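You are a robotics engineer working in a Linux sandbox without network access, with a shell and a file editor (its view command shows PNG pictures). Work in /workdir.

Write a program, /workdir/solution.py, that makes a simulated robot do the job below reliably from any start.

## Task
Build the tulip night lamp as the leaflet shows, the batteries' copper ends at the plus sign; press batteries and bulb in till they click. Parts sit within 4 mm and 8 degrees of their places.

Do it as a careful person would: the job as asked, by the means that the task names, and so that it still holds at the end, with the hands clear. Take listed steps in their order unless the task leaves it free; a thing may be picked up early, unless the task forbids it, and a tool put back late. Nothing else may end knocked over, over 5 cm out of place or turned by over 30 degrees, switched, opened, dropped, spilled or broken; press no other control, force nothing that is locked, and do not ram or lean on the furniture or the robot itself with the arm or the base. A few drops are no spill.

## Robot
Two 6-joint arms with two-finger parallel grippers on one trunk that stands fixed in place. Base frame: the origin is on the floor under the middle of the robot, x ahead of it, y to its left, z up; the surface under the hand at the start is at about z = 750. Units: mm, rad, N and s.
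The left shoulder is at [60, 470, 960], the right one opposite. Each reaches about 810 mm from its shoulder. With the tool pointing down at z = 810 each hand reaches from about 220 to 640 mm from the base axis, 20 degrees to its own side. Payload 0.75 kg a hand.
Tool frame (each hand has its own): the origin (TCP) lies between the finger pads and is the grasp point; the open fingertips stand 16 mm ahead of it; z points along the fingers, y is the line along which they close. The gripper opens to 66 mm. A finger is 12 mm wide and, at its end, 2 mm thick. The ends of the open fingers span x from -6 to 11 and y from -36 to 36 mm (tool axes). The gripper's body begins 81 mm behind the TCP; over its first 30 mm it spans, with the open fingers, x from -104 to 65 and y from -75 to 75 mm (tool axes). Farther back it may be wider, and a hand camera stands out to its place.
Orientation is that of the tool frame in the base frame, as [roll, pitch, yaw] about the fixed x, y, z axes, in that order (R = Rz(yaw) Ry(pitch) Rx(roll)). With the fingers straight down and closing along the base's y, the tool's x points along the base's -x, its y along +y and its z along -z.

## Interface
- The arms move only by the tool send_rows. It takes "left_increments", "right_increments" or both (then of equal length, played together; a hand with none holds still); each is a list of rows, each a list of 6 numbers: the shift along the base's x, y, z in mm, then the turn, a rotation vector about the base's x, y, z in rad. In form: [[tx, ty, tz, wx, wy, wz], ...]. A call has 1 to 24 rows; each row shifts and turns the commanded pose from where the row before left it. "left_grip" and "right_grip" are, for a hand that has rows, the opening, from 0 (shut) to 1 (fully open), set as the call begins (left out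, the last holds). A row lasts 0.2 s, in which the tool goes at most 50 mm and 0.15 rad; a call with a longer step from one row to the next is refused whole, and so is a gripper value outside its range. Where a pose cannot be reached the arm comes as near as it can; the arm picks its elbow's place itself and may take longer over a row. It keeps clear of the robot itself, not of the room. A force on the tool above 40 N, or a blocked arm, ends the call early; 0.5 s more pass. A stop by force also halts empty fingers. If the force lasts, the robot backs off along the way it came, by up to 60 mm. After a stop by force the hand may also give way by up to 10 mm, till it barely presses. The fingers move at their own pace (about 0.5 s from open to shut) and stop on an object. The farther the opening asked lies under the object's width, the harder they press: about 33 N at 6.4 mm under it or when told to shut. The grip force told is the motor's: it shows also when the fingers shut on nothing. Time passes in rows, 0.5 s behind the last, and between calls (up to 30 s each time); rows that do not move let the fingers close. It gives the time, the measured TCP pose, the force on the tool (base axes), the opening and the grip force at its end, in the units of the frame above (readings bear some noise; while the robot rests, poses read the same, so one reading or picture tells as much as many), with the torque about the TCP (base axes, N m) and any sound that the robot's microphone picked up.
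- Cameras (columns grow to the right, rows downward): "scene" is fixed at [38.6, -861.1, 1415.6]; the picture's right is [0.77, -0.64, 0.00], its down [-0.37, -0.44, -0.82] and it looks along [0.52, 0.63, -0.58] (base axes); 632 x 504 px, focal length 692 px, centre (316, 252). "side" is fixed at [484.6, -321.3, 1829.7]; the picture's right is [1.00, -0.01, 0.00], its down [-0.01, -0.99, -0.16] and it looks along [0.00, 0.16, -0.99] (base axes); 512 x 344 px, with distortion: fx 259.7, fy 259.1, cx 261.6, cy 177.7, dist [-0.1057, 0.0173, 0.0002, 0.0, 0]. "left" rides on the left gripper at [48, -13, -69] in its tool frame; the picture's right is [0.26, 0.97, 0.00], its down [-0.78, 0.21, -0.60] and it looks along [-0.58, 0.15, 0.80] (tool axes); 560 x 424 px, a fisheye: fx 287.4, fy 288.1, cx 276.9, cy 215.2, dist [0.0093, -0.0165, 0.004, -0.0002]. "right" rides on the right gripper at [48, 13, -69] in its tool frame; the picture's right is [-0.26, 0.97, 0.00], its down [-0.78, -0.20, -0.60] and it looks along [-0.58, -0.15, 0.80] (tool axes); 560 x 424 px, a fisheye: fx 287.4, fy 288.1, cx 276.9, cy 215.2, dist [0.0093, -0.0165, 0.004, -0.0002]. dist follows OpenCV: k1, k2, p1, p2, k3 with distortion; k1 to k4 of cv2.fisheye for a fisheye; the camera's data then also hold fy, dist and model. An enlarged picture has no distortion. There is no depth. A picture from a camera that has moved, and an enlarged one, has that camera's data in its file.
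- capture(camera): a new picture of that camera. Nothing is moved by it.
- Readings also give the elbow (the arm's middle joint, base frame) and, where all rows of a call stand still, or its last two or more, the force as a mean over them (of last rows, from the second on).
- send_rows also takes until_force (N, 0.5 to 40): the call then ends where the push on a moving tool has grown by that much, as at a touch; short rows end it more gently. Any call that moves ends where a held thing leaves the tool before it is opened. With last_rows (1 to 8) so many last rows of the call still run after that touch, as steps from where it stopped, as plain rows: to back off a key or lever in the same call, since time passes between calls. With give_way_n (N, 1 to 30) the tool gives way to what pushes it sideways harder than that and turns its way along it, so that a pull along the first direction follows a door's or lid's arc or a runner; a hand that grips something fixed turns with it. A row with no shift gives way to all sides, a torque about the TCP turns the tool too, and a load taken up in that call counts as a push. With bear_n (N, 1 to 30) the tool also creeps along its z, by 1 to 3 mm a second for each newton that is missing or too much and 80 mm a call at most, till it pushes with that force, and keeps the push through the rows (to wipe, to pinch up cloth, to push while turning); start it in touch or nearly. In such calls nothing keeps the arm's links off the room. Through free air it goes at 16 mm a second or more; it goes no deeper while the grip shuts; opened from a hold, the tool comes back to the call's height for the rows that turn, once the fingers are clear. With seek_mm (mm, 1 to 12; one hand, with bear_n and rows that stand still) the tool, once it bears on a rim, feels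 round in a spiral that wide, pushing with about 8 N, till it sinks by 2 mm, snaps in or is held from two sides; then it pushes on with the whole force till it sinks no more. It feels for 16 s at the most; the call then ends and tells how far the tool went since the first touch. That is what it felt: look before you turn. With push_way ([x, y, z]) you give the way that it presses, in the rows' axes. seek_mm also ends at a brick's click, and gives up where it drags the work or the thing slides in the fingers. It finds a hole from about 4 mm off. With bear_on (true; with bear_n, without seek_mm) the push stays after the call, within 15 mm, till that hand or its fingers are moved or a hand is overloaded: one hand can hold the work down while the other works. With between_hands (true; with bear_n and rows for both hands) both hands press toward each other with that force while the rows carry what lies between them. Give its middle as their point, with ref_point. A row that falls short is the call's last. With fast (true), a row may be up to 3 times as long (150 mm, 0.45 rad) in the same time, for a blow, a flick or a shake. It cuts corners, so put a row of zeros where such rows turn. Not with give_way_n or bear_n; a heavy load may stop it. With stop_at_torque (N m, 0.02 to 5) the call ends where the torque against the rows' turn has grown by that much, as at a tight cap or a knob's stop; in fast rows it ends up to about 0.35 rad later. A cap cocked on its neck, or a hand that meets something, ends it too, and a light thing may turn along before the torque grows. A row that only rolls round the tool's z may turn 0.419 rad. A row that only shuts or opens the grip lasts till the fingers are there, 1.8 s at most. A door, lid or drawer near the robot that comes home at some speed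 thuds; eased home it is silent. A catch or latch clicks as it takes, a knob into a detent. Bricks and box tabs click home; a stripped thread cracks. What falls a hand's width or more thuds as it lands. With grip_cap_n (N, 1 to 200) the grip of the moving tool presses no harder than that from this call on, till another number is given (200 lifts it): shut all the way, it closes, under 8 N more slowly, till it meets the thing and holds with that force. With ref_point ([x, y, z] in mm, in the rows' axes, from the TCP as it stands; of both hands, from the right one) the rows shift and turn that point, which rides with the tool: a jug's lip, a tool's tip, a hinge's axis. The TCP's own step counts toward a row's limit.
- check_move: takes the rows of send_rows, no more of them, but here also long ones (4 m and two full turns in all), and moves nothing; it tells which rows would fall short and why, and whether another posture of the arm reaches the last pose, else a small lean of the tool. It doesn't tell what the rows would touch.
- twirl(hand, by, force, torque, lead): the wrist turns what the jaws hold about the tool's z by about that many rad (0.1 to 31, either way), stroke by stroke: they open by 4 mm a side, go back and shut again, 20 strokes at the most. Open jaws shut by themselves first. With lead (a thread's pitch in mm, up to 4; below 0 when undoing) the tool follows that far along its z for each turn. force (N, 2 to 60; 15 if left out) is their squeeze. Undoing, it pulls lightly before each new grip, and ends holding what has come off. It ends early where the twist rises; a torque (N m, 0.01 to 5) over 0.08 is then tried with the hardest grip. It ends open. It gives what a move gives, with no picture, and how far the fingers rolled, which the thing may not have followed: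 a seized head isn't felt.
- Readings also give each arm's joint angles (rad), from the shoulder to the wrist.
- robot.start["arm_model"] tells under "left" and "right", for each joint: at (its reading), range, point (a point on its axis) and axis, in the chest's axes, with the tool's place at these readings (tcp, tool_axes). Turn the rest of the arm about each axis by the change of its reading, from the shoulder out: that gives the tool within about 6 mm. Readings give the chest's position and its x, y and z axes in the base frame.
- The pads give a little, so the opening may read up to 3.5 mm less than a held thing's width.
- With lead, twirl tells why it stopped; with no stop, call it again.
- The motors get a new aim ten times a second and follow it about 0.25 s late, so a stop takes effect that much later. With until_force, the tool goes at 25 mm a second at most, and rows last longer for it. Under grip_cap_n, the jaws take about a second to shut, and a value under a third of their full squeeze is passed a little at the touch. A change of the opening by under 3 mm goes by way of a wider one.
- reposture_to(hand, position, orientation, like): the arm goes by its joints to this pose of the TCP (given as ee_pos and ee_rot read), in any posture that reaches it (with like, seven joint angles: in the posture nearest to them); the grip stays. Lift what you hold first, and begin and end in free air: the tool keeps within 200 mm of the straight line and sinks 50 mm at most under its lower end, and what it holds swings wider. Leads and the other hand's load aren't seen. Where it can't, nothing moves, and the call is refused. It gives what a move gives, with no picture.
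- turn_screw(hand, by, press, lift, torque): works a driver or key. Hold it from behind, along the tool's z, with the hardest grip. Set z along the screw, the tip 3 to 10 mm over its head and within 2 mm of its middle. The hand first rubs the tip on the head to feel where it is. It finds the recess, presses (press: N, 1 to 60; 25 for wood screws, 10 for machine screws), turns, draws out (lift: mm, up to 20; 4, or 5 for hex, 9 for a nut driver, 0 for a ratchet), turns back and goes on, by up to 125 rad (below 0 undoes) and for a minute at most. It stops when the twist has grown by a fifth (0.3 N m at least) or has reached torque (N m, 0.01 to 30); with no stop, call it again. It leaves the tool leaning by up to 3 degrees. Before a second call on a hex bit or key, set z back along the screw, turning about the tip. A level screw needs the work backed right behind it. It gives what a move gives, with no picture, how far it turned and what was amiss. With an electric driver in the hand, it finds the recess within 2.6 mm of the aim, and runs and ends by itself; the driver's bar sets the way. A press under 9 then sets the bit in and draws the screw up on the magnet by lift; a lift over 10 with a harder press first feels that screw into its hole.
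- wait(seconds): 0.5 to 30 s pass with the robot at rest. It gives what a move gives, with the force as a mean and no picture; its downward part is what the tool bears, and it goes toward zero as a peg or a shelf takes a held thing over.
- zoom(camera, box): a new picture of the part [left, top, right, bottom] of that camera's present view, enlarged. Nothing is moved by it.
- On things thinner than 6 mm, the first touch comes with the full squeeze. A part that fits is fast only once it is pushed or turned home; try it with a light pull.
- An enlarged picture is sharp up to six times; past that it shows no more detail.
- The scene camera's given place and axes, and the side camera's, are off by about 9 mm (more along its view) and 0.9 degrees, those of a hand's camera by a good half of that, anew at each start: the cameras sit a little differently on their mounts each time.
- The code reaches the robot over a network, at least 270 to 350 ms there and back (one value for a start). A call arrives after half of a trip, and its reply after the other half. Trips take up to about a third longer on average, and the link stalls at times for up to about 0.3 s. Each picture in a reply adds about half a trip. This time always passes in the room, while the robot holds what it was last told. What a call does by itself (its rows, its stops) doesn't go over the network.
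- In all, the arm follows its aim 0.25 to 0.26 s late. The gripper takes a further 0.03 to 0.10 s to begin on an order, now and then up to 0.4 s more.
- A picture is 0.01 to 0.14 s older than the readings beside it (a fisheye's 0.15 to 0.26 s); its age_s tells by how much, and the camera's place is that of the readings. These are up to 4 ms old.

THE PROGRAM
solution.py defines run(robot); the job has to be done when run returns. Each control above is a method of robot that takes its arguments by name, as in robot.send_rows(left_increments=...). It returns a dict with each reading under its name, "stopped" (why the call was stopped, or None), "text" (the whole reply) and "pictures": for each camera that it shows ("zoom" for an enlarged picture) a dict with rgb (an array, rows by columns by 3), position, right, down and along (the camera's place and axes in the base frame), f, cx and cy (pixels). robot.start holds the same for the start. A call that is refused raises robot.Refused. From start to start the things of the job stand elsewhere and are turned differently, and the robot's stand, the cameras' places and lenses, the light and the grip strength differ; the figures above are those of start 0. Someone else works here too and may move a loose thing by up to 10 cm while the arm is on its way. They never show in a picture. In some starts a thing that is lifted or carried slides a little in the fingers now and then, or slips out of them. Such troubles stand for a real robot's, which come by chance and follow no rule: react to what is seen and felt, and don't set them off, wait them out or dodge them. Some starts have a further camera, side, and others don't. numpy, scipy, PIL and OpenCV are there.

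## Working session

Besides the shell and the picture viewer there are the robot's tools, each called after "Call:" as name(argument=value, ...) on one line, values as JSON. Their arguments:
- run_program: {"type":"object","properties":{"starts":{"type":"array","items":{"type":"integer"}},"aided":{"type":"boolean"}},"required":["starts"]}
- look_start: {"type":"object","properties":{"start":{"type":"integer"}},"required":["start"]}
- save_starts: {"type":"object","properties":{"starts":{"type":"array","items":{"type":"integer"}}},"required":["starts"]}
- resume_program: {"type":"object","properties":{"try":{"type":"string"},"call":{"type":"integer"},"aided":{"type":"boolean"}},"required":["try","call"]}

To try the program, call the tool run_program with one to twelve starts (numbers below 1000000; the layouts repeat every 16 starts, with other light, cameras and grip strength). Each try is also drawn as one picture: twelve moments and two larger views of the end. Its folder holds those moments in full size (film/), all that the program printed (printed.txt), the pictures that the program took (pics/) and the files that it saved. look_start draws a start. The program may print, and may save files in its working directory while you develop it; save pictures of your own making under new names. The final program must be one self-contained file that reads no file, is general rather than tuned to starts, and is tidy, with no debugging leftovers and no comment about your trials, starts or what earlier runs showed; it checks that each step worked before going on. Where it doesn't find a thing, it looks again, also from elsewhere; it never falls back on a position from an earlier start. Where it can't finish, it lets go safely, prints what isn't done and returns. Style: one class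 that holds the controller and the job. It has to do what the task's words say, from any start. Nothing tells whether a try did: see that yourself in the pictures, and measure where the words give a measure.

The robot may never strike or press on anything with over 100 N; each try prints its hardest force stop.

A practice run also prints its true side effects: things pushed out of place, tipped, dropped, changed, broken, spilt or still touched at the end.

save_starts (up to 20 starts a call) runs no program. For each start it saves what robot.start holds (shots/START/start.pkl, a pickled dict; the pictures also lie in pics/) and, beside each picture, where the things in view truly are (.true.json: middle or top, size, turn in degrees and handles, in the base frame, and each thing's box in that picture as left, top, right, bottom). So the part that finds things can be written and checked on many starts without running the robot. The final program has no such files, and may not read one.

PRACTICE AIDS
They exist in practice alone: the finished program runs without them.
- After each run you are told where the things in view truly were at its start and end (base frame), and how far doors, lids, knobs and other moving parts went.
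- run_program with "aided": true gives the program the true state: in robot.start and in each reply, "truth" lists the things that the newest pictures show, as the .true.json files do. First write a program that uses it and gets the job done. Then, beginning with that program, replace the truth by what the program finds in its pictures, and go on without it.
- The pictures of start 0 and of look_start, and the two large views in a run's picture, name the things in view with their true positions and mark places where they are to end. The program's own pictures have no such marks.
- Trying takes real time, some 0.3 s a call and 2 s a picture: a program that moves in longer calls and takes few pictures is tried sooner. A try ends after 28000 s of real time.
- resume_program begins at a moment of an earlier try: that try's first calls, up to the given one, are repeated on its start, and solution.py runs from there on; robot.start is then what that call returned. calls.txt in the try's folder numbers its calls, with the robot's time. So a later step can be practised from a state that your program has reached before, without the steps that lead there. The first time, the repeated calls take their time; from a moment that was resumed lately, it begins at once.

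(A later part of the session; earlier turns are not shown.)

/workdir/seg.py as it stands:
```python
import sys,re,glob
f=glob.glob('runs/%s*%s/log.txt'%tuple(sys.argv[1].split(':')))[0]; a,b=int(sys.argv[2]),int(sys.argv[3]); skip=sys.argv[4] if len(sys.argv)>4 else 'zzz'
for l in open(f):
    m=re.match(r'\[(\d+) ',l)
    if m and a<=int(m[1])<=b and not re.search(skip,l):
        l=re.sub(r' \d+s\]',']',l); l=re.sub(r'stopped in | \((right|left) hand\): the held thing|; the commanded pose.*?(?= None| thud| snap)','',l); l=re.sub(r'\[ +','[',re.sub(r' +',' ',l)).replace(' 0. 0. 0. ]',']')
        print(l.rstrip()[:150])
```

Call:
run_program(starts=[75,80,81,82,84,86,87,88,90,92,94,95], aided=true)

```text
start 75: the program ran to its end; ended at 925 s after 408 calls; force stops 0; side effects: none; picture: runs/027_start75/film.png
truly, at the start (base frame, mm): wooden lamp foot middle [332.0, -251.0, 771.0], turned -3.0 degrees; green moss deck middle [321.0, -408.0, 770.0], turned 105.0 degrees; pink chenille tulip middle [377.0, 48.0, 810.0], turned -88.0 degrees; pink chenille tulip middle [379.0, -27.0, 810.0], turned -88.0 degrees; pink chenille tulip middle [382.0, -102.0, 810.0], turned -88.0 degrees; clear dome middle [425.0, -650.0, 842.0], turned -88.0 degrees; pink bow ring middle [452.0, -308.0, 757.0], turned -95.0 degrees; teal battery middle [513.0, -89.0, 757.0], turned 59.0 degrees; teal battery middle [464.0, -219.0, 757.0], turned -159.0 degrees; plug-in bulb middle [480.0, -156.0, 757.0], turned 36.0 degrees; tulip board middle [337.0, -28.0, 764.0], turned -88.0 degrees; dome board middle [374.0, -544.0, 754.0], turned -98.0 degrees; green floral tape roll middle [510.0, 245.0, 756.0], turned -90.0 degrees; night lamp leaflet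 middle [686.0, -160.0, 926.0], turned -87.0 degrees; pink pipe cleaner flower middle [608.0, 80.0, 769.0], turned -84.0 degrees; spare glue stick middle [475.0, 370.0, 753.0], turned -86.0 degrees
truly, at the end (base frame, mm): wooden lamp foot middle [332.0, -250.0, 771.0], turned -4.0 degrees; green moss deck middle [333.0, -249.0, 792.0], turned 117.0 degrees; pink chenille tulip middle [337.0, -232.0, 839.0], turned -81.0 degrees; pink chenille tulip middle [351.0, -264.0, 839.0], turned -45.0 degrees; pink chenille tulip middle [319.0, -257.0, 839.0], turned -106.0 degrees; clear dome middle [334.0, -250.0, 869.0], turned -21.0 degrees; pink bow ring middle [334.0, -254.0, 935.0], turned -1.0 degrees; teal battery middle [331.0, -271.0, 769.0], turned -4.0 degrees; teal battery middle [334.0, -229.0, 769.0], turned -4.0 degrees; plug-in bulb middle [333.0, -249.0, 814.0], turned 10.0 degrees; dome board middle [374.0, -544.0, 754.0], turned -98.0 degrees; spare glue stick middle [475.0, 370.0, 753.0], turned -86.0 degrees; pliers middle [548.0, 348.0, 758.0], turned -80.0 degrees; green floral tape roll middle [510.0, 245.0, 756.0], turned -90.0 degrees
truly, parts that move: glue gun trigger turns from 0 (shut) to 22 (open) degrees: -0 at the start, -0 to -0 on the way, -0 at the end; glue gun switch turns from -12 (shut) to 12 (open) degrees: 12 at the start, 12 to 12 on the way, 12 at the end

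start 80: the program ran to its end; ended at 1158 s after 507 calls; force stops 0; side effects: none; picture: runs/027_start80/film.png
truly, at the start (base frame, mm): wooden lamp foot middle [574.0, -199.0, 771.0], turned -176.0 degrees; green moss deck middle [432.0, -387.0, 770.0], turned -43.0 degrees; pink chenille tulip middle [469.0, 109.0, 810.0], turned -85.0 degrees; pink chenille tulip middle [476.0, 34.0, 810.0], turned -85.0 degrees; pink chenille tulip middle [483.0, -40.0, 810.0], turned -85.0 degrees; clear dome middle [485.0, -574.0, 842.0], turned -80.0 degrees; pink bow ring middle [578.0, -63.0, 757.0], turned 49.0 degrees; teal battery middle [376.0, 168.0, 757.0], turned 165.0 degrees; teal battery middle [416.0, -211.0, 757.0], turned 26.0 degrees; plug-in bulb middle [341.0, -239.0, 757.0], turned 136.0 degrees; tulip board middle [434.0, 30.0, 764.0], turned -85.0 degrees; dome board middle [476.0, -487.0, 754.0], turned -91.0 degrees; green floral tape roll middle [610.0, 295.0, 756.0], turned -90.0 degrees
truly, at the end (base frame, mm): wooden lamp foot middle [574.0, -199.0, 771.0], turned -176.0 degrees; green moss deck middle [575.0, -199.0, 792.0], turned -55.0 degrees; pink chenille tulip middle [588.0, -188.0, 839.0], turned -144.0 degrees; pink chenille tulip middle [572.0, -221.0, 839.0], turned -85.0 degrees; pink chenille tulip middle [552.0, -190.0, 839.0], turned -157.0 degrees; clear dome middle [574.0, -200.0, 869.0], turned -56.0 degrees; pink bow ring middle [573.0, -196.0, 935.0], turned -175.0 degrees; teal battery middle [572.0, -178.0, 770.0], turned -175.0 degrees; teal battery middle [575.0, -220.0, 770.0], turned -177.0 degrees; plug-in bulb middle [575.0, -199.0, 814.0], turned 71.0 degrees; dome board middle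 [476.0, -487.0, 754.0], turned -91.0 degrees; spare glue stick middle [575.0, 420.0, 753.0], turned -86.0 degrees
truly, parts that move: glue gun trigger turns from 0 (shut) to 22 (open) degrees: -0 at the start, -0 to -0 on the way, -0 at the end; glue gun switch turns from -12 (shut) to 12 (open) degrees: 12 at the start, 12 to 12 on the way, 12 at the end

start 81: the program ran to its end; ended at 1572 s after 671 calls; force stops 0; side effects: none; picture: runs/027_start81/film.png
truly, at the start (base frame, mm): wooden lamp foot middle [492.0, -62.0, 771.0], turned 180.0 degrees; green moss deck middle [331.0, -147.0, 770.0], turned -23.0 degrees; pink chenille tulip middle [378.0, 215.0, 810.0], turned -90.0 degrees; pink chenille tulip middle [378.0, 140.0, 810.0], turned -90.0 degrees; pink chenille tulip middle [378.0, 65.0, 810.0], turned -90.0 degrees; clear dome middle [395.0, -330.0, 842.0], turned 0.0 degrees; pink bow ring middle [330.0, -39.0, 757.0], turned -3.0 degrees; teal battery middle [255.0, 229.0, 765.0], turned -150.0 degrees; teal battery middle [228.0, 53.0, 757.0], turned 73.0 degrees; plug-in bulb middle [392.0, 315.0, 757.0], turned -56.0 degrees; dome board middle [314.0, -268.0, 754.0], turned -89.0 degrees; tulip board middle [335.0, 140.0, 764.0], turned -90.0 degrees; night lamp leaflet middle [710.0, 15.0, 926.0], turned -90.0 degrees
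truly, at the end (base frame, mm): wooden lamp foot middle [486.0, -65.0, 771.0], turned -180.0 degrees; green moss deck middle [486.0, -64.0, 792.0], turned -59.0 degrees; pink chenille tulip middle [507.0, -53.0, 839.0], turned -166.0 degrees; pink chenille tulip middle [472.0, -56.0, 839.0], turned -133.0 degrees; pink chenille tulip middle [488.0, -82.0, 839.0], turned -52.0 degrees; clear dome middle [485.0, -63.0, 869.0], turned 45.0 degrees; pink bow ring middle [482.0, -55.0, 949.0], turned -167.0 degrees; teal battery middle [486.0, -44.0, 769.0], turned 180.0 degrees; teal battery middle [486.0, -86.0, 769.0], turned 180.0 degrees; plug-in bulb middle [486.0, -64.0, 814.0], turned 56.0 degrees; dome board middle [314.0, -268.0, 754.0], turned -89.0 degrees; spare glue stick middle [475.0, 520.0, 753.0], turned -86.0 degrees; green floral tape roll middle [510.0, 395.0, 756.0], turned -90.0 degrees; pliers middle [548.0, 498.0, 758.0], turned -80.0 degrees; tulip board middle [335.0, 140.0, 764.0], turned -90.0 degrees
truly, parts that move: glue gun trigger turns from 0 (shut) to 22 (open) degrees: -0 at the start, -0 to -0 on the way, -0 at the end
Stopped: dev abort. Not in the lamp: ring.

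start 82: the program ran to its end; ended at 1362 s after 548 calls; force stops 0; side effects: none; picture: runs/027_start82/film.png
truly, at the start (base frame, mm): wooden lamp foot middle [489.0, -175.0, 771.0], turned -88.0 degrees; green moss deck middle [461.0, -371.0, 770.0], turned -113.0 degrees; pink chenille tulip middle [462.0, 117.0, 810.0], turned -87.0 degrees; pink chenille tulip middle [466.0, 42.0, 810.0], turned -87.0 degrees; pink chenille tulip middle [469.0, -33.0, 810.0], turned -87.0 degrees; clear dome middle [452.0, -523.0, 842.0], turned 63.0 degrees; pink bow ring middle [356.0, -162.0, 757.0], turned 1.0 degrees; teal battery middle [411.0, 173.0, 762.0], turned -102.0 degrees; teal battery middle [412.0, 242.0, 757.0], turned -13.0 degrees; plug-in bulb middle [589.0, -319.0, 757.0], turned 134.0 degrees; tulip board middle [423.0, 40.0, 764.0], turned -87.0 degrees; dome board middle [451.0, -432.0, 754.0], turned -97.0 degrees; green floral tape roll middle [610.0, 295.0, 756.0], turned -90.0 degrees; night lamp leaflet middle [727.0, -105.0, 926.0], turned -97.0 degrees
truly, at the end (base frame, mm): wooden lamp foot middle [490.0, -174.0, 771.0], turned -88.0 degrees; green moss deck middle [491.0, -173.0, 792.0], turned -88.0 degrees; pink chenille tulip middle [509.0, -176.0, 839.0], turned -145.0 degrees; pink chenille tulip middle [476.0, -154.0, 839.0], turned -153.0 degrees; pink chenille tulip middle [479.0, -194.0, 839.0], turned -86.0 degrees; clear dome middle [490.0, -175.0, 869.0], turned 97.0 degrees; pink bow ring middle [486.0, -175.0, 935.0], turned -85.0 degrees; teal battery middle [511.0, -173.0, 769.0], turned -89.0 degrees; teal battery middle [469.0, -174.0, 769.0], turned -88.0 degrees; plug-in bulb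 middle [491.0, -173.0, 814.0], turned 99.0 degrees; dome board middle [451.0, -431.0, 754.0], turned -97.0 degrees; spare glue stick middle [575.0, 420.0, 753.0], turned -86.0 degrees

start 84: the program ran to its end; ended at 1495 s after 625 calls; force stops 0; side effects: none; picture: runs/027_start84/film.png
truly, at the start (base frame, mm): wooden lamp foot middle [292.0, -141.0, 771.0], turned -162.0 degrees; green moss deck middle [282.0, -330.0, 770.0], turned 128.0 degrees; pink chenille tulip middle [356.0, 172.0, 810.0], turned -87.0 degrees; pink chenille tulip middle [360.0, 97.0, 810.0], turned -87.0 degrees; pink chenille tulip middle [364.0, 22.0, 810.0], turned -87.0 degrees; clear dome middle [300.0, -516.0, 842.0], turned -6.0 degrees; pink bow ring middle [480.0, -157.0, 757.0], turned -94.0 degrees; teal battery middle [271.0, 212.0, 765.0], turned 58.0 degrees; teal battery middle [418.0, 82.0, 762.0], turned -11.0 degrees; plug-in bulb middle [286.0, 154.0, 765.0], turned 4.0 degrees; tulip board middle [318.0, 95.0, 764.0], turned -87.0 degrees; dome board middle [317.0, -404.0, 754.0], turned -92.0 degrees; green floral tape roll middle [510.0, 345.0, 756.0], turned -90.0 degrees
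truly, at the end (base frame, mm): wooden lamp foot middle [293.0, -140.0, 771.0], turned -162.0 degrees; green moss deck middle [293.0, -139.0, 792.0], turned -161.0 degrees; pink chenille tulip middle [308.0, -128.0, 839.0], turned -132.0 degrees; pink chenille tulip middle [269.0, -137.0, 839.0], turned -113.0 degrees; pink chenille tulip middle [295.0, -158.0, 839.0], turned -43.0 degrees; clear dome middle [295.0, -139.0, 869.0], turned 61.0 degrees; pink bow ring middle [294.0, -130.0, 950.0], turned -175.0 degrees; teal battery middle [286.0, -120.0, 769.0], turned -162.0 degrees; teal battery middle [299.0, -160.0, 769.0], turned -162.0 degrees; plug-in bulb middle [293.0, -139.0, 814.0], turned -143.0 degrees; dome board middle [317.0, -404.0, 754.0], turned -92.0 degrees; spare glue stick middle [475.0, 470.0, 753.0], turned -86.0 degrees; green floral tape roll middle [510.0, 345.0, 756.0], turned -90.0 degrees; pliers middle [548.0, 448.0, 758.0], turned -80.0 degrees
Stopped: dev abort. Not in the lamp: ring.

start 86: the program ran to its end; ended at 1134 s after 516 calls; force stops 0; side effects: none; picture: runs/027_start86/film.png
truly, at the start (base frame, mm): wooden lamp foot middle [566.0, -191.0, 771.0], turned -90.0 degrees; green moss deck middle [591.0, -357.0, 767.0], turned -29.0 degrees; pink chenille tulip middle [440.0, 97.0, 810.0], turned -86.0 degrees; pink chenille tulip middle [446.0, 22.0, 810.0], turned -86.0 degrees; pink chenille tulip middle [451.0, -53.0, 810.0], turned -86.0 degrees; clear dome middle [397.0, -516.0, 842.0], turned -95.0 degrees; pink bow ring middle [417.0, -152.0, 757.0], turned 142.0 degrees; teal battery middle [582.0, -16.0, 757.0], turned -71.0 degrees; teal battery middle [423.0, 227.0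, 757.0], turned -47.0 degrees; plug-in bulb middle [399.0, 13.0, 765.0], turned -12.0 degrees; tulip board middle [403.0, 19.0, 764.0], turned -86.0 degrees; dome board middle [465.0, -449.0, 754.0], turned -89.0 degrees
truly, at the end (base frame, mm): wooden lamp foot middle [564.0, -190.0, 771.0], turned -91.0 degrees; green moss deck middle [563.0, -190.0, 792.0], turned 30.0 degrees; pink chenille tulip middle [586.0, -193.0, 839.0], turned -136.0 degrees; pink chenille tulip middle [558.0, -173.0, 839.0], turned -120.0 degrees; pink chenille tulip middle [554.0, -203.0, 839.0], turned -82.0 degrees; clear dome middle [563.0, -189.0, 869.0], turned -76.0 degrees; pink bow ring middle [559.0, -189.0, 935.0], turned -92.0 degrees; teal battery middle [585.0, -191.0, 769.0], turned -91.0 degrees; teal battery middle [543.0, -190.0, 769.0], turned -90.0 degrees; plug-in bulb middle [563.0, -190.0, 814.0], turned 32.0 degrees; dome board middle [465.0, -449.0, 754.0], turned -89.0 degrees; spare glue stick middle [575.0, 420.0, 753.0], turned -86.0 degrees
truly, parts that move: glue gun switch turns from -12 (shut) to 12 (open) degrees: 12 at the start, 12 to 12 on the way, 12 at the end

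start 87: the program ran to its end; ended at 1491 s after 631 calls; force stops 0; side effects: none; picture: runs/027_start87/film.png
truly, at the start (base frame, mm): wooden lamp foot middle [495.0, -137.0, 771.0], turned -180.0 degrees; green moss deck middle [327.0, -336.0, 770.0], turned -157.0 degrees; pink chenille tulip middle [340.0, 116.0, 810.0], turned -91.0 degrees; pink chenille tulip middle [339.0, 41.0, 810.0], turned -91.0 degrees; pink chenille tulip middle [338.0, -34.0, 810.0], turned -91.0 degrees; clear dome middle [546.0, -305.0, 834.0], turned 91.0 degrees; pink bow ring middle [344.0, -136.0, 757.0], turned 0.0 degrees; teal battery middle [281.0, -6.0, 765.0], turned -91.0 degrees; teal battery middle [384.0, 307.0, 757.0], turned -145.0 degrees; plug-in bulb middle [355.0, -227.0, 761.0], turned 13.0 degrees; tulip board middle [297.0, 41.0, 764.0], turned -91.0 degrees; dome board middle [335.0, -389.0, 754.0], turned -96.0 degrees; green floral tape roll middle [510.0, 345.0, 756.0], turned -90.0 degrees; night lamp leaflet middle [722.0, -42.0, 926.0], turned -89.0 degrees
truly, at the end (base frame, mm): wooden lamp foot middle [494.0, -137.0, 771.0], turned -180.0 degrees; green moss deck middle [494.0, -137.0, 792.0], turned -61.0 degrees; pink chenille tulip middle [508.0, -128.0, 839.0], turned -97.0 degrees; pink chenille tulip middle [477.0, -122.0, 839.0], turned -116.0 degrees; pink chenille tulip middle [494.0, -154.0, 839.0], turned -77.0 degrees; clear dome middle [495.0, -137.0, 869.0], turned 112.0 degrees; pink bow ring middle [292.0, 42.0, 765.0], turned 2.0 degrees; teal battery middle [494.0, -158.0, 769.0], turned 180.0 degrees; teal battery middle [494.0, -116.0, 769.0], turned 179.0 degrees; plug-in bulb middle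 [494.0, -137.0, 815.0], turned 68.0 degrees; dome board middle [334.0, -390.0, 754.0], turned -96.0 degrees; spare glue stick middle [475.0, 470.0, 753.0], turned -86.0 degrees; green floral tape roll middle [510.0, 345.0, 756.0], turned -90.0 degrees; pliers middle [548.0, 448.0, 758.0], turned -80.0 degrees
Stopped: the ring was lost. Not in the lamp: ring.

start 88: the program ran to its end; ended at 1488 s after 614 calls; force stops 0; side effects: none; picture: runs/027_start88/film.png
truly, at the start (base frame, mm): wooden lamp foot middle [512.0, -204.0, 771.0], turned 125.0 degrees; green moss deck middle [416.0, -406.0, 770.0], turned 44.0 degrees; pink chenille tulip middle [478.0, 115.0, 810.0], turned -90.0 degrees; pink chenille tulip middle [478.0, 40.0, 810.0], turned -90.0 degrees; pink chenille tulip middle [478.0, -35.0, 810.0], turned -90.0 degrees; clear dome middle [528.0, -593.0, 842.0], turned -162.0 degrees; pink bow ring middle [357.0, 113.0, 765.0], turned 124.0 degrees; teal battery middle [455.0, 173.0, 757.0], turned 180.0 degrees; teal battery middle [372.0, -189.0, 757.0], turned 108.0 degrees; plug-in bulb middle [543.0, -28.0, 757.0], turned 106.0 degrees; tulip board middle [435.0, 40.0, 764.0], turned -90.0 degrees; dome board middle [448.0, -488.0, 754.0], turned -92.0 degrees; green floral tape roll middle [610.0, 295.0, 756.0], turned -90.0 degrees; night lamp leaflet middle [750.0, -97.0, 926.0], turned -88.0 degrees; spare glue stick middle [575.0, 420.0, 753.0], turned -86.0 degrees
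truly, at the end (base frame, mm): wooden lamp foot middle [512.0, -203.0, 771.0], turned 125.0 degrees; green moss deck middle [513.0, -203.0, 792.0], turned 5.0 degrees; pink chenille tulip middle [531.0, -207.0, 839.0], turned -160.0 degrees; pink chenille tulip middle [510.0, -180.0, 839.0], turned -170.0 degrees; pink chenille tulip middle [495.0, -218.0, 839.0], turned -102.0 degrees; clear dome middle [514.0, -202.0, 869.0], turned -125.0 degrees; pink bow ring middle [620.0, -160.0, 766.0], turned 76.0 degrees; teal battery middle [530.0, -191.0, 769.0], turned 125.0 degrees; teal battery middle [495.0, -216.0, 770.0], turned 125.0 degrees; plug-in bulb middle [513.0, -203.0, 814.0], turned 9.0 degrees; dome board middle [448.0, -488.0, 754.0], turned -92.0 degrees; spare glue stick middle [575.0, 420.0, 753.0], turned -86.0 degrees
truly, parts that move: glue gun trigger turns from 0 (shut) to 22 (open) degrees: -0 at the start, -0 to -0 on the way, -0 at the end; glue gun switch turns from -12 (shut) to 12 (open) degrees: 12 at the start, 12 to 12 on the way, 12 at the end
Stopped: dev abort. Not in the lamp: ring.

start 90: the program ran to its end; ended at 661 s after 271 calls; force stops 0; side effects: none; picture: runs/027_start90/film.png
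truly, at the start (base frame, mm): wooden lamp foot middle [585.0, -230.0, 771.0], turned -99.0 degrees; green moss deck middle [410.0, -416.0, 770.0], turned 80.0 degrees; pink chenille tulip middle [478.0, 65.0, 810.0], turned -90.0 degrees; pink chenille tulip middle [478.0, -10.0, 810.0], turned -90.0 degrees; pink chenille tulip middle [478.0, -85.0, 810.0], turned -90.0 degrees; clear dome middle [582.0, -571.0, 840.0], turned 101.0 degrees; pink bow ring middle [374.0, 137.0, 757.0], turned 67.0 degrees; teal battery middle [557.0, 21.0, 757.0], turned -94.0 degrees; teal battery middle [389.0, -199.0, 757.0], turned 72.0 degrees; plug-in bulb middle [433.0, -252.0, 757.0], turned 0.0 degrees; tulip board middle [435.0, -10.0, 764.0], turned -90.0 degrees; green floral tape roll middle [610.0, 245.0, 756.0], turned -90.0 degrees; dome board middle [472.0, -499.0, 754.0], turned -87.0 degrees
truly, at the end (base frame, mm): wooden lamp foot middle [585.0, -229.0, 771.0], turned -99.0 degrees; green moss deck middle [518.0, -327.0, 788.0], turned 115.0 degrees; pink chenille tulip middle [480.0, 67.0, 810.0], turned -90.0 degrees; pink chenille tulip middle [480.0, -8.0, 810.0], turned -90.0 degrees; pink chenille tulip middle [479.0, -83.0, 810.0], turned -90.0 degrees; clear dome middle [582.0, -571.0, 840.0], turned 101.0 degrees; pink bow ring middle [374.0, 141.0, 757.0], turned 72.0 degrees; teal battery middle [564.0, -226.0, 769.0], turned -99.0 degrees; teal battery middle [606.0, -233.0, 769.0], turned -99.0 degrees; plug-in bulb middle [433.0, -252.0, 757.0], turned 0.0 degrees; dome board middle [472.0, -499.0, 754.0], turned -87.0 degrees; spare glue stick middle [575.0, 370.0, 753.0], turned -86.0 degrees
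Stopped: dev abort. Not in the lamp: tulip, deck, dome, bulb, ring.

start 92: the program ran to its end; ended at 1021 s after 452 calls; force stops 0; side effects: none; picture: runs/027_start92/film.png
truly, at the start (base frame, mm): wooden lamp foot middle [478.0, -242.0, 771.0], turned -43.0 degrees; green moss deck middle [439.0, -491.0, 770.0], turned -1.0 degrees; pink chenille tulip middle [347.0, 82.0, 810.0], turned -80.0 degrees; pink chenille tulip middle [361.0, 9.0, 810.0], turned -80.0 degrees; pink chenille tulip middle [374.0, -65.0, 810.0], turned -80.0 degrees; clear dome middle [286.0, -589.0, 842.0], turned 75.0 degrees; pink bow ring middle [335.0, -176.0, 757.0], turned 162.0 degrees; teal battery middle [307.0, -61.0, 765.0], turned -164.0 degrees; teal battery middle [290.0, -343.0, 757.0], turned -134.0 degrees; plug-in bulb middle [333.0, -243.0, 757.0], turned 68.0 degrees; tulip board middle [319.0, 1.0, 764.0], turned -80.0 degrees; dome board middle [355.0, -546.0, 754.0], turned -94.0 degrees; green floral tape roll middle [510.0, 245.0, 756.0], turned -90.0 degrees; tan rubber band middle [601.0, -651.0, 751.0]; lilac pipe cleaner middle [762.0, -364.0, 778.0]; white stamen bunch middle [649.0, -627.0, 757.0], turned -90.0 degrees
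truly, at the end (base frame, mm): wooden lamp foot middle [477.0, -241.0, 771.0], turned -43.0 degrees; green moss deck middle [478.0, -241.0, 792.0], turned 77.0 degrees; pink chenille tulip middle [488.0, -225.0, 839.0], turned -105.0 degrees; pink chenille tulip middle [483.0, -256.0, 839.0], turned -90.0 degrees; pink chenille tulip middle [457.0, -232.0, 839.0], turned -139.0 degrees; clear dome middle [476.0, -241.0, 869.0], turned 124.0 degrees; pink bow ring middle [473.0, -244.0, 935.0], turned -46.0 degrees; teal battery middle [463.0, -257.0, 769.0], turned -44.0 degrees; teal battery middle [492.0, -226.0, 769.0], turned -43.0 degrees; plug-in bulb middle [478.0, -241.0, 814.0], turned -151.0 degrees; dome board middle [355.0, -546.0, 754.0], turned -94.0 degrees; spare glue stick middle [475.0, 370.0, 753.0], turned -86.0 degrees; pliers middle [548.0, 348.0, 758.0], turned -80.0 degrees; green floral tape roll middle [510.0, 245.0, 756.0], turned -90.0 degrees

start 94: the program ran to its end; ended at 1337 s after 579 calls; force stops 0; side effects: none; picture: runs/027_start94/film.png
truly, at the start (base frame, mm): wooden lamp foot middle [484.0, -58.0, 771.0], turned -87.0 degrees; green moss deck middle [416.0, -295.0, 770.0], turned 176.0 degrees; pink chenille tulip middle [415.0, 262.0, 810.0], turned -98.0 degrees; pink chenille tulip middle [404.0, 188.0, 810.0], turned -98.0 degrees; pink chenille tulip middle [393.0, 114.0, 810.0], turned -98.0 degrees; clear dome middle [391.0, -428.0, 842.0], turned 88.0 degrees; pink bow ring middle [554.0, 61.0, 757.0], turned -84.0 degrees; teal battery middle [393.0, 323.0, 762.0], turned 56.0 degrees; teal battery middle [323.0, -123.0, 757.0], turned -134.0 degrees; plug-in bulb middle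 [373.0, -193.0, 765.0], turned 55.0 degrees; tulip board middle [362.0, 194.0, 764.0], turned -98.0 degrees; dome board middle [436.0, -328.0, 754.0], turned -99.0 degrees; green floral tape roll middle [560.0, 445.0, 756.0], turned -90.0 degrees; night lamp leaflet middle [748.0, 60.0, 926.0], turned -91.0 degrees
truly, at the end (base frame, mm): wooden lamp foot middle [485.0, -58.0, 771.0], turned -87.0 degrees; green moss deck middle [484.0, -57.0, 792.0], turned 154.0 degrees; pink chenille tulip middle [500.0, -55.0, 839.0], turned -44.0 degrees; pink chenille tulip middle [475.0, -36.0, 839.0], turned -154.0 degrees; pink chenille tulip middle [474.0, -71.0, 839.0], turned -84.0 degrees; clear dome middle [484.0, -56.0, 869.0], turned 99.0 degrees; pink bow ring middle [477.0, -55.0, 950.0], turned -100.0 degrees; teal battery middle [464.0, -59.0, 769.0], turned -87.0 degrees; teal battery middle [506.0, -56.0, 769.0], turned -87.0 degrees; plug-in bulb middle [484.0, -57.0, 814.0], turned 61.0 degrees; dome board middle [435.0, -328.0, 754.0], turned -98.0 degrees; tulip board middle [361.0, 194.0, 764.0], turned -98.0 degrees; green floral tape roll middle [560.0, 445.0, 756.0], turned -90.0 degrees; spare glue stick middle [525.0, 570.0, 753.0], turned -86.0 degrees
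truly, parts that move: glue gun trigger turns from 0 (shut) to 22 (open) degrees: -0 at the start, -0 to -0 on the way, -0 at the end; glue gun switch turns from -12 (shut) to 12 (open) degrees: 12 at the start, 12 to 12 on the way, 12 at the end
Stopped: dev abort. Not in the lamp: ring.

start 95: the program ran to its end; ended at 1258 s after 539 calls; force stops 0; side effects: none; picture: runs/027_start95/film.png
truly, at the start (base frame, mm): wooden lamp foot middle [344.0, -154.0, 771.0], turned 89.0 degrees; green moss deck middle [404.0, -367.0, 770.0], turned -83.0 degrees; pink chenille tulip middle [428.0, 165.0, 810.0], turned -90.0 degrees; pink chenille tulip middle [428.0, 90.0, 810.0], turned -90.0 degrees; pink chenille tulip middle [428.0, 15.0, 810.0], turned -90.0 degrees; clear dome middle [373.0, -506.0, 842.0], turned 87.0 degrees; pink bow ring middle [519.0, -101.0, 757.0], turned -39.0 degrees; teal battery middle [522.0, 60.0, 757.0], turned 67.0 degrees; teal battery middle [445.0, 246.0, 757.0], turned -138.0 degrees; plug-in bulb middle [416.0, 251.0, 757.0], turned -67.0 degrees; tulip board middle [385.0, 90.0, 764.0], turned -90.0 degrees; green floral tape roll middle [560.0, 345.0, 756.0], turned -90.0 degrees; night lamp leaflet middle [727.0, -39.0, 926.0], turned -89.0 degrees
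truly, at the end (base frame, mm): wooden lamp foot middle [344.0, -154.0, 771.0], turned 89.0 degrees; green moss deck middle [345.0, -154.0, 792.0], turned -31.0 degrees; pink chenille tulip middle [360.0, -138.0, 839.0], turned -157.0 degrees; pink chenille tulip middle [357.0, -167.0, 839.0], turned -54.0 degrees; pink chenille tulip middle [322.0, -151.0, 839.0], turned -131.0 degrees; clear dome middle [344.0, -153.0, 869.0], turned 135.0 degrees; pink bow ring middle [349.0, -153.0, 935.0], turned 88.0 degrees; teal battery middle [323.0, -154.0, 769.0], turned 88.0 degrees; teal battery middle [365.0, -154.0, 769.0], turned 89.0 degrees; plug-in bulb middle [345.0, -154.0, 814.0], turned 5.0 degrees; dome board middle [413.0, -445.0, 754.0], turned -83.0 degrees; spare glue stick middle [525.0, 470.0, 753.0], turned -86.0 degrees; green floral tape roll middle [560.0, 345.0, 756.0], turned -90.0 degrees; pliers middle [598.0, 448.0, 758.0], turned -80.0 degrees
truly, parts that move: glue gun trigger turns from 0 (shut) to 22 (open) degrees: -0 at the start, -0 to -0 on the way, -0 at the end
```

```bash
cd /workdir; python3 r2.py 027 r | cut -c1-420
```

```text
75 UNFOLD BLOCKED UNFOLD BATT@74 |r105/1 P slid BATT@106 |r-90/0 P DECK@137 |r-0/0 P BULB@165 |r65/1 P TULI@197 |r25/0 P TULI@234 |r25/0 P chk(N 0 0) TULI@281 |r15/0 P s3/1 DOME@319 |r22/0 P 
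   ring@355: |r-0/0 P(24.7,g1.3) #offs slid #1 |r-0/0 LOST P- 
   ring@402:
80 BATT@76 |l-75/7* P |r-75/2 P BATT@146 |r75/1 P slid DECK@174 |r12/0 P BULB@201 |r55/0 P TULI@231 |r48/4 P TULI@272 |r40/0 P TULI@309 |r33/0 P chk(N 0 0) ! ! ! ! P(31.9,g1.6) DOME@390 |r32/0 P 
   ring@432: |r15/4 ! P(31.3,g2.2) #offs s3/2 #1 |r30/4 P(32.2,g1.7) #offs slid s4/27 
   ring@499:
81 BATT@69 |l90/5* P |r-75/2 P BATT@136 |l-75/8* P- |r90/5 P s6/1 chk(T 4 4) DECK@189 |r12/0 P s8/0 BULB@246 |l75/4 P TULI@278 |l48/4 P TULI@321 |r40/1 P TULI@362 |r33/1 P DOME@402 |r32/0 P 
   ring@443: |l15/7* ! P(24.7,g2.1) |r30/2 P(25.0,g1.7) #offs slid slid X |r-30/4 ! ! P(24.8,g1.8) #1 |r30/2 ! ! slid P(24.4,g0.0) #offs slid LOST X 
   ring@581: Exception: dev abort
82 BATT@84 |l75/5* P |r-75/1 P BATT@146 |l120/6* P |r-90/0 P DECK@214 |r12/0 P BULB@241 |r90/3 P TULI@272 |r48/4 P chk(N 1 0) TULI@328 |r33/0 P TULI@370 |r25/0 P DOME@438 |r22/0 P 
   ring@482: |r-0/3 ! P(24.6,g1.7) #offs chk(T 0 5) #1 |r15/0 ! slid LOST P- 
   ring@542:
84 BATT@77 |l-90/6* P |r-75/3 P BATT@144 |l-90/7* P |r-75/3 P DECK@206 |r-0/0 P BULB@236 |l90/9* slid P slid slid s5/2 |r75/3 P TULI@305 |l40/1 P TULI@347 |r40/0 P TULI@387 |r25/0 P DOME@434 |r22/0 P 
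   ring@471: |r-0/0 ! P(24.6,g1.6) #offs #1 |r-0/0 ! P(24.2,g2.2) #offs slid s7/37 
   ring@535: Exception: dev abort
86 BATT@83 |l90/11* P s3/1 |r-60/3 P BATT@146 |r-45/16* P slid slid s3/1 |r-90/1 P DECK@204 |r12/0 P BULB@233 |r75/5 P TULI@266 |r40/1 P TULI@306 |r33/0 P TULI@349 |r25/0 P s17/2 DOME@409 |r32/0 P 
   ring@451: |r-15/1 ! ! P(24.2,g0.6) #offs #1 |r15/1 ! ! P- 
   ring@510:
87 BATT@74 |l-75/5* P |r-75/1 P BATT@139 |r-90/0 P DECK@179 |r12/0 P BULB@210 |r55/1 P TULI@240 |r33/0 P TULI@286 |r25/0 P TULI@326 |r25/0 P DOME@366 |r22/0 P 
   ring@405: |r-15/0 P(24.6,g1.6) #offs s4/1 chk(T 1 5) #1 |r15/0 P(24.4,g2.1) #offs ! slid thud 
   ring@483: |l30/11* ! ! P(31.9,g1.1) |r15/0 P- RuntimeError: the ring was los
88 UNFOLD BATT@83 |l-75/14* P- |l75/14* P- |l-75/18* P- |l-60/20* P- |l75/16* P- |l60/13* P |r-60/6 P BATT@222 |r90/0 P chk(T 4 1) DECK@252 |r12/0 P BULB@277 |r110/25* P- |r110/26* P |r55/1 P TULI@358 |r48/7 P chk(T 4 2) TULI@401 |r40/0 P TULI@442 |r25/0 P chk(N 1 0) DOME@484 |r22/0 P 
   ring@525: |r30/3 ! P(24.7,g1.1) #offs thud slid LOST chk(F 0 0) Exception: dev abort
90 BATT@68 |l-135/21* P s6/1 |r90/2 P- |r90/9 P BATT@166 |r75/1 P DECK@198 |r12/0 P ! LOST X Exception: dev abort
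92 UNFOLD BATT@67 |r-75/2 P BATT@102 |r-90/0 P DECK@134 |r12/0 P BULB@167 |r65/1 P TULI@200 |r25/0 P chk(N 0 0) TULI@247 |r25/0 P chk(N 0 0) TULI@295 |r15/2 P slid chk(N 0 0) DOME@339 |r22/0 LOST P- |r12/0 P 
   ring@390: |r-0/1 P(24.4,g1.3) #offs s4/4 chk(T 3 4) #1 |r-0/0 P- 
   ring@446:
94 BATT@65 |l90/5* P |r-75/1 P BATT@136 |r-75/1 P DECK@172 |r12/0 P BULB@200 |r55/0 P TULI@230 |l48/3 P chk(N 0 0) TULI@281 |l40/1 P slid s5/4 slid chk(N 0 0) TULI@354 |r40/0 P DOME@398 |r32/0 P 
   ring@440: |l30/12* P(32.2,g1.7) slid |r30/2 P(24.8,g1.9) #offs slid slid s19/32 chk(N 1 0) Exception: dev abort
95 BATT@64 |l105/6* P |r90/0 P BATT@126 |l-60/10* P |r90/0 P DECK@188 |r12/0 P BULB@217 |l55/1 P TULI@252 |l40/2 P chk(T 3 2) TULI@326 |r40/0 P TULI@368 |r25/0 P DOME@407 |r22/0 P 
   ring@443: |r15/1 ! P(24.5,g1.7) #offs s11/7 chk(T 11 13) PUSH-0.04 |r-0/0 SQ ! #1 |r-0/0 ! ! slid P(23.6,g0.0) #offs slid LOST X 
   ring@533:
```

```bash
cd /workdir && grep -h -B2 -A2 "unfolded\|blocked" runs/027_start{75,88,92}/log.txt | cut -c1-170; python3 seg.py 027:90 198 272 'mv' | cut -c1-140 | head -50
```

```text
[1 2s] unfolded [-1.   1.1  0.   0.   2.1 -1. ] [-1.   0.8  0.6  0.   1.8 -1. ]
[2 7s]   ! left stopped in row 21 (left hand): the arm was blocked; the commanded pose is now the measured None F [-5.1  3.5 -4.4]
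[5 9s] fit detect foot 0.02 moved [-13.1 -15.4   8.    0.5   1.4  -0. ] vs [  50.4 -258.     8.5]
[6 9s] fit detect foot 0.97 moved [-2.9  1.1  1.5  1.2 -1.9 -5. ] vs [14.3  5.7  2. ]
--
[16 53s] fit cal foot 0.94 moved [ 0.8 -0.  -0.5 -0.3  0.1  0. ] vs [-7.8  0.8  0. ]
[16 53s] sighting 4.23
[18 60s] unfolded [-0.5  0.5  0.6 -0.   2.  -0.5] [-0.5  0.5  0.6 -0.   2.  -0.5]
[21 63s] fit detect board 0.85 moved [ 13.   -0.3  -4.2   2.7  -1.4 -83.2] vs [47.3  2.3 -4.2]
[21 63s] sighting 0.98
--
[30 85s] fit cal board 0.70 moved [ 4.7 -1.8  9.2 -0.4  1.4 -0.5] vs [-7.  -0.5  9.2]
[30 85s] sighting 4.64
[31 90s] unfolded [-0.5  0.9  0.6 -0.4  2.   2.2] [-0.5  0.8  0.6 -0.4  2.   2.2]
[33 95s] fit cal board 0.81 moved [-2.6  6.  -1.2  0.6 -0.7  0. ] vs [-2.6  4.3 -1.2]
[33 95s] sighting 11.34
--
[36 106s] fit cal foot 0.96 moved [20.  -8.5 -0.2  0.1 -0.1 -0.8] vs [7.5 7.2 0.3]
[36 106s] sighting 5.38
[37 111s] unfolded [-1.3  0.9  0.6  0.3  1.1 -0.7] [-1.3  0.8  0.6  0.3  1.1 -0.7]
[39 114s] fit cal foot 0.96 moved [-1.2  2.3  0.8 -0.2 -0.1  0.1] vs [-4.3  8.5  1.3]
[39 114s] sighting 9.62
[198] fit track foot 0.87 moved [-0. -0.1 -0.1 -0. 0. -0.1] vs [-6.6 12.9 0.6]
[198] fit track battery 0.86 moved [0.2 -0.5 -1. -0.6 0.1 -0. ] vs [-6.4 14.4 -0.5]
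[198] checked True 1.03 0.53
[198] === install deck
[200] fit find deck 0.85 moved [0. 0.2 0.3 0.1 -0.2 0. ] vs [-2.7 10.1 1.8]
[200] plan deck [407.3 -405.9 759.8] right cost 0.2 final lean 12 gap 66
[202] fit track deck 0.85 moved [-0. -0.4 -0.3 0. 0.2 -0.1] vs [-2.7 9.8 1.5]
[210] fit held deck 0.78 moved [-0.5 0. 0.3 0. -0.1 -0.5] vs [-3.4 9.6 1.4]
[210] picked True
[211] ! right row 17 left the tool None F [8.1 3.4 -2.7]
[211] lost deck [547.6 -268.7 753.7]
[212] placed False
[214] fit find deck 0.09 moved [-11.1 -10.1 4.5 5.5 -1. 85.3] vs [19.7 47.9 -17.9]
[216] fit detect deck 0.16 moved [-9.1 0.5 12.3 -4.1 -0.3 -2.1] vs [11.6 44.3 -9.7]
[218] fit find deck 0.08 moved [-6.8 -11.5 1.2 -0.6 -0.3 0.2] vs [23.3 46.3 -21.1]
[220] fit detect deck 0.14 moved [-13.6 -4.3 19.7 -2.8 0.6 -0.6] vs [7.3 32.2 -2.3]
[223] fit detect deck 0.22 moved [7.8 14.2 -5.2 0. -1.6 1.6] vs [22. -6.2 -27.2]
[226] fit detect deck 0.29 moved [-3.6 -0.1 7.6 6.5 -6.1 -1.8] vs [3.4 13.6 -14.6]
[229] fit detect deck 0.37 moved [26.6 5.1 -5.5 4.1 -5.3 52.4] vs [9.2 4.2 -27.6]
[232] fit detect deck 0.11 moved [14.4 -4.7 5.6 2.8 -0.8 39. ] vs [22.7 1.8 -16.4]
[235] fit detect deck 0.20 moved [11.1 7.6 10.9 2.9 -0.3 11.9] vs [19.3 31.8 -11.1]
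[238] fit detect deck 0.16 moved [1.7 3.1 18.6 1.8 -0.7 15.1] vs [9.8 24.8 -3.4]
[248] fit detect deck 0.03 moved [7.7 1. -21.1 -0.1 -0.4 -2.4] vs [103.3 574.2 -43.1]
[252] fit detect deck 0.01 moved [-12.5 34.5 -13.4 -0.2 -0.2 -0.6] vs [-41.8 64.9 -35.4]
[255] fit detect deck 0.44 moved [-10.9 -7.3 18.9 8.2 -1.7 -2.9] vs [-3.1 13.3 -3.2]
[260] fit detect deck 0.31 moved [-4.9 -3.5 9.8 8.1 -7.3 -1.9] vs [1.9 12.8 -12.4]
[265] fit detect deck 0.19 moved [-1.4 1.1 -2.1 4.6 -3.1 4.6] vs [6.2 8.3 -24.1]
[271] end cpu 167.995502077
```

View /workdir/runs/027_start90/film.png

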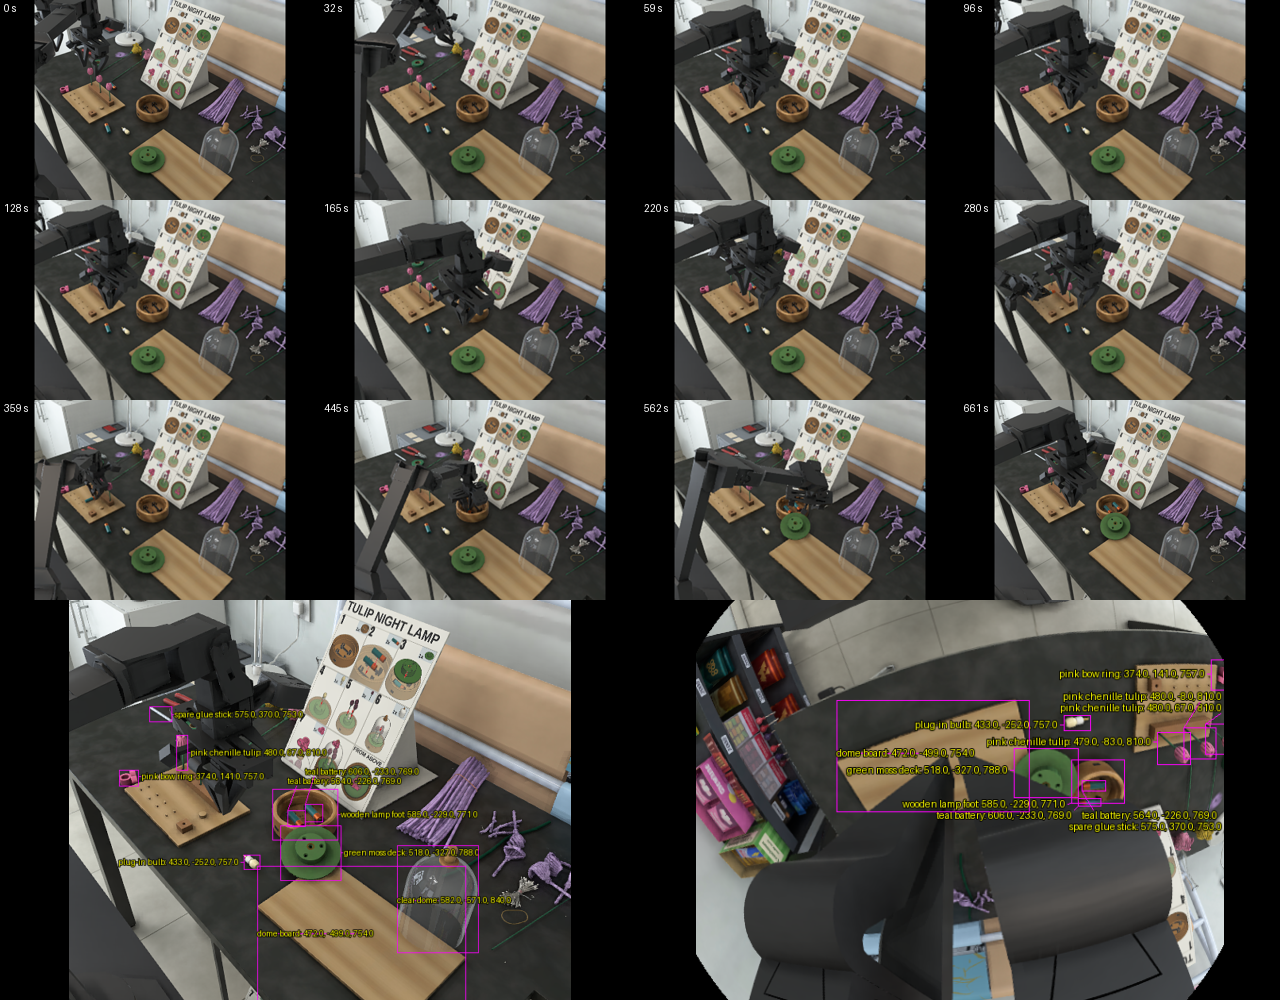

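```bash
cd /workdir && python3 seg.py 027:88 540 566 | cut -c1-135; echo; python3 seg.py 027:94 505 545 | cut -c1-135
```

```text
[540] mv r [0. 0. 0. 0. 0. 0.] -> [346.2 105. 775.4] F [-2.1 -3.5 -0.9] gap 24.7 g1.7
[541] mv r [0.8 3.1 58. 1.1 -0.3 -0. ] -> [345.7 106.2 812.3] F [1.3 2.7 -4. ] gap 24.7 g1.1
[542] fit held ring 0.85 moved [0.8 0.8 -0.2 0.5 -1.4 0.9] vs [-2.9 0.5 -1.3]
[542] picked True
[542] #### offset [0. 1.8 0. ]
[543] mv r [158.6 -319.4 152.4 -1.2 1.9 3.1] -> [511.9 -195.9 1011.3] F [6.7 3.3 1.1] gap 24.7 g1.5
[544] mv r [158.6 -319.4 152.4 -1.2 1.9 3.1] -> [508.9 -203.1 999.3] F [2.8 1.3 1.9] gap 24.7 g1.2
[545] fit track dome 0.93 moved [-0.3 -0.5 0.2 -0. 0.1 -0. ] vs [-1.6 1.3 -0.3]
[545] fit held ring 0.84 moved [0.3 -0.1 -0.3 -0.2 -0. 0.5] vs [-0.9 2.4 1.6]
[546] mv r [-4.1 -6.4 -9.2 -2.3 0.2 -0.9] -> [504.6 -211.4 992.5] F [2.2 0.8 2.1] gap 24.7 g1.8
[547] mv r [-0.4 3.1 -7.2] -> [504.8 -207.7 987.9] F [0. 0.1 1.9] gap 24.7 g1.8
[548] mv r [-1. 0. -5.1] -> [503.7 -207.4 982.5] F [1. 0.2 2.4] gap 24.7 g1.6
[549] fit track dome 0.93 moved [0.1 -0.1 0.2 -0. -0. 0. ] vs [-1.6 1.3 -0.1]
[549] fit held ring 0.83 moved [0.4 -0. -0.2 0.2 -0.2 0.7] vs [-0.7 2.4 1.3]
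[550] mv r [-0.3 0. -6.8] -> [503.4 -207.4 976.7] F [1.8 -0.1 3.4] gap 24.7 g1.5
[551] mv r [-0.1 0.1 -5.5] -> [503.3 -207.7 970.9] F [1.6 0.5 3.1] gap 24.7 g1.2
[552] mv r [-0. 0.4 -5.4] -> [504.1 -206.4 966.2] F [0.6 -0.3 1.2] gap 36.9 g0.0
[553] ! right None thud F [0.2 -0.4 2.2]
[553] mv r [-0.9 -1. -5.6] -> [502.3 -207.4 959. ] F [0.2 -0.4 2.2] gap 24.4 g0.0
[554] mv r [1. 0. -4.9] -> [503.3 -206.8 954. ] F [-0.4 0.6 3. ] gap 24.4 g0.0
[555] mv r [-0. -0.5 -4.6] -> [502.9 -207.3 948.4] F [0.2 0.3 2.8] gap 24.4 g0.1
[555] sunk 1.11
[556] fit track dome 0.90 moved [0.6 0.8 0.1 0.1 -0.1 0. ] vs [-1. 0.9 -0. ]
[556] fit slid ring 0.32 moved [-9.7 -5.3 -5.5 10.3 -13.4 0. ] vs [-117.2 -46.3 166.9]
[556] lost ring [512.4 -201.1 927.5]
[556] seated None 1.41 0.65 False
[557] mv r [0. 0. 0. 0. 0. 0.] -> [503.2 -207.6 946.4] F [-1.9 -1.1 0.7] gap 39.3 g0.2
[558] mv r [1.4 1. 60.2 1. -1.7 0.1] -> [503.4 -206.7 985.5] F [0.8 0.5 -2.8] gap 39.3 g0.0
[558] placed True
[559] fit track dome 0.93 moved [-0.2 -0.4 -0.2 -0.1 0. -0. ] vs [-1.2 0.7 -0.2]
[559] fit track ring 0.06 moved [-0.1 -4.8 0.8 1.8 -1. -0.5] vs [-103.3 -43. 171.2]
[559] checked False 0.27 0.11
[561] fit find ring 0.14 moved [-11.6 3.7 6.5 -1.5 0.6 3.1] vs [-114.8 -33.8 176.6]
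[563] fit detect ring 0.17 moved [-4.9 1.6 3.7 1.1 0.9 -100. ] vs [-2.4 6.3 -0. ]
[565] fit find ring 0.11 moved [-3.5 -6.3 -6.5 -0.1 0.1 -0.1] vs [-106.6 -44.2 163.7]

[505] fit find ring 0.37 moved [-0.1 0.4 12.9 2.7 -2.4 -3.8] vs [-2. -1.6 -0.9]
[507] fit detect ring 0.41 moved [-10.3 -1.9 14.8 1.5 -1. 21.3] vs [211.9 236.7 -173.1]
[508] fit detect ring 0.19 moved [-7.3 -12.8 3.8 1.9 -2.1 175. ] vs [93.8 30.6 -183.9]
[509] fit detect ring 0.24 moved [9.5 -20.7 -14.2 -3.1 -1.7 -119.6] vs [90.8 -46.8 -202. ]
[511] fit find ring 0.46 moved [-1.4 0.7 13.9 -1. -1. -7.8] vs [-3.1 -0.4 0.2]
[513] fit detect ring 0.35 moved [1.5 -7.2 1.3 1.6 -2.8 151.1] vs [224.5 246. -186.3]
[514] fit detect ring 0.18 moved [-4.8 1.2 -7.3 -0.4 -0.8 79.7] vs [88.1 66.9 -195. ]
[515] fit detect ring 0.28 moved [-3.6 3.5 17.6 -0.1 0.7 14.4] vs [168.3 27.6 -170.1]
[520] fit detect ring 0.64 moved [25.8 -5. 1.8 2.1 0.7 -106.2] vs [241.3 246.8 -186. ]
[523] fit detect ring 0.34 moved [4.1 -13.4 -10.2 0.1 -1.2 105.7] vs [-225.6 -560.1 -197.9]
[524] fit detect ring 0.37 moved [-6.4 -0.1 3.5 0.7 0.7 -108.9] vs [-155.8 -549. -184.3]
[527] fit detect ring 0.45 moved [19.4 -7.2 -6.4 2.2 1.8 -109.1] vs [-150. -552.2 -194.2]
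[528] fit detect ring 0.44 moved [-6.3 -2.4 -0.7 2.1 1.1 -107.4] vs [-150.7 -547.5 -188.5]
[531] fit detect ring 0.33 moved [-2.5 -10.2 -4.9 0.3 -0.2 117.9] vs [-85. -728.4 -192.7]
[532] fit detect ring 0.29 moved [4.3 -11. -18.5 -2. -2. 111.4] vs [-225.8 -629.7 -206.1]
[533] fit detect ring 0.25 moved [-4.4 -9. -14.9 1.2 1.5 -114. ] vs [-153.6 -627.7 -202.6]
[536] fit detect ring 0.40 moved [0.4 4.8 7.3 0.5 0.3 2. ] vs [-83.8 -721.1 -180.5]
[537] fit detect ring 0.58 moved [-2.3 -24.2 1.3 2. 4.8 177.9] vs [-218.9 -729.5 -186.7]
[538] fit detect ring 0.59 moved [-2.2 3.3 1.2 1.8 4.4 177.7] vs [-218.8 -729.5 -186.8]
```

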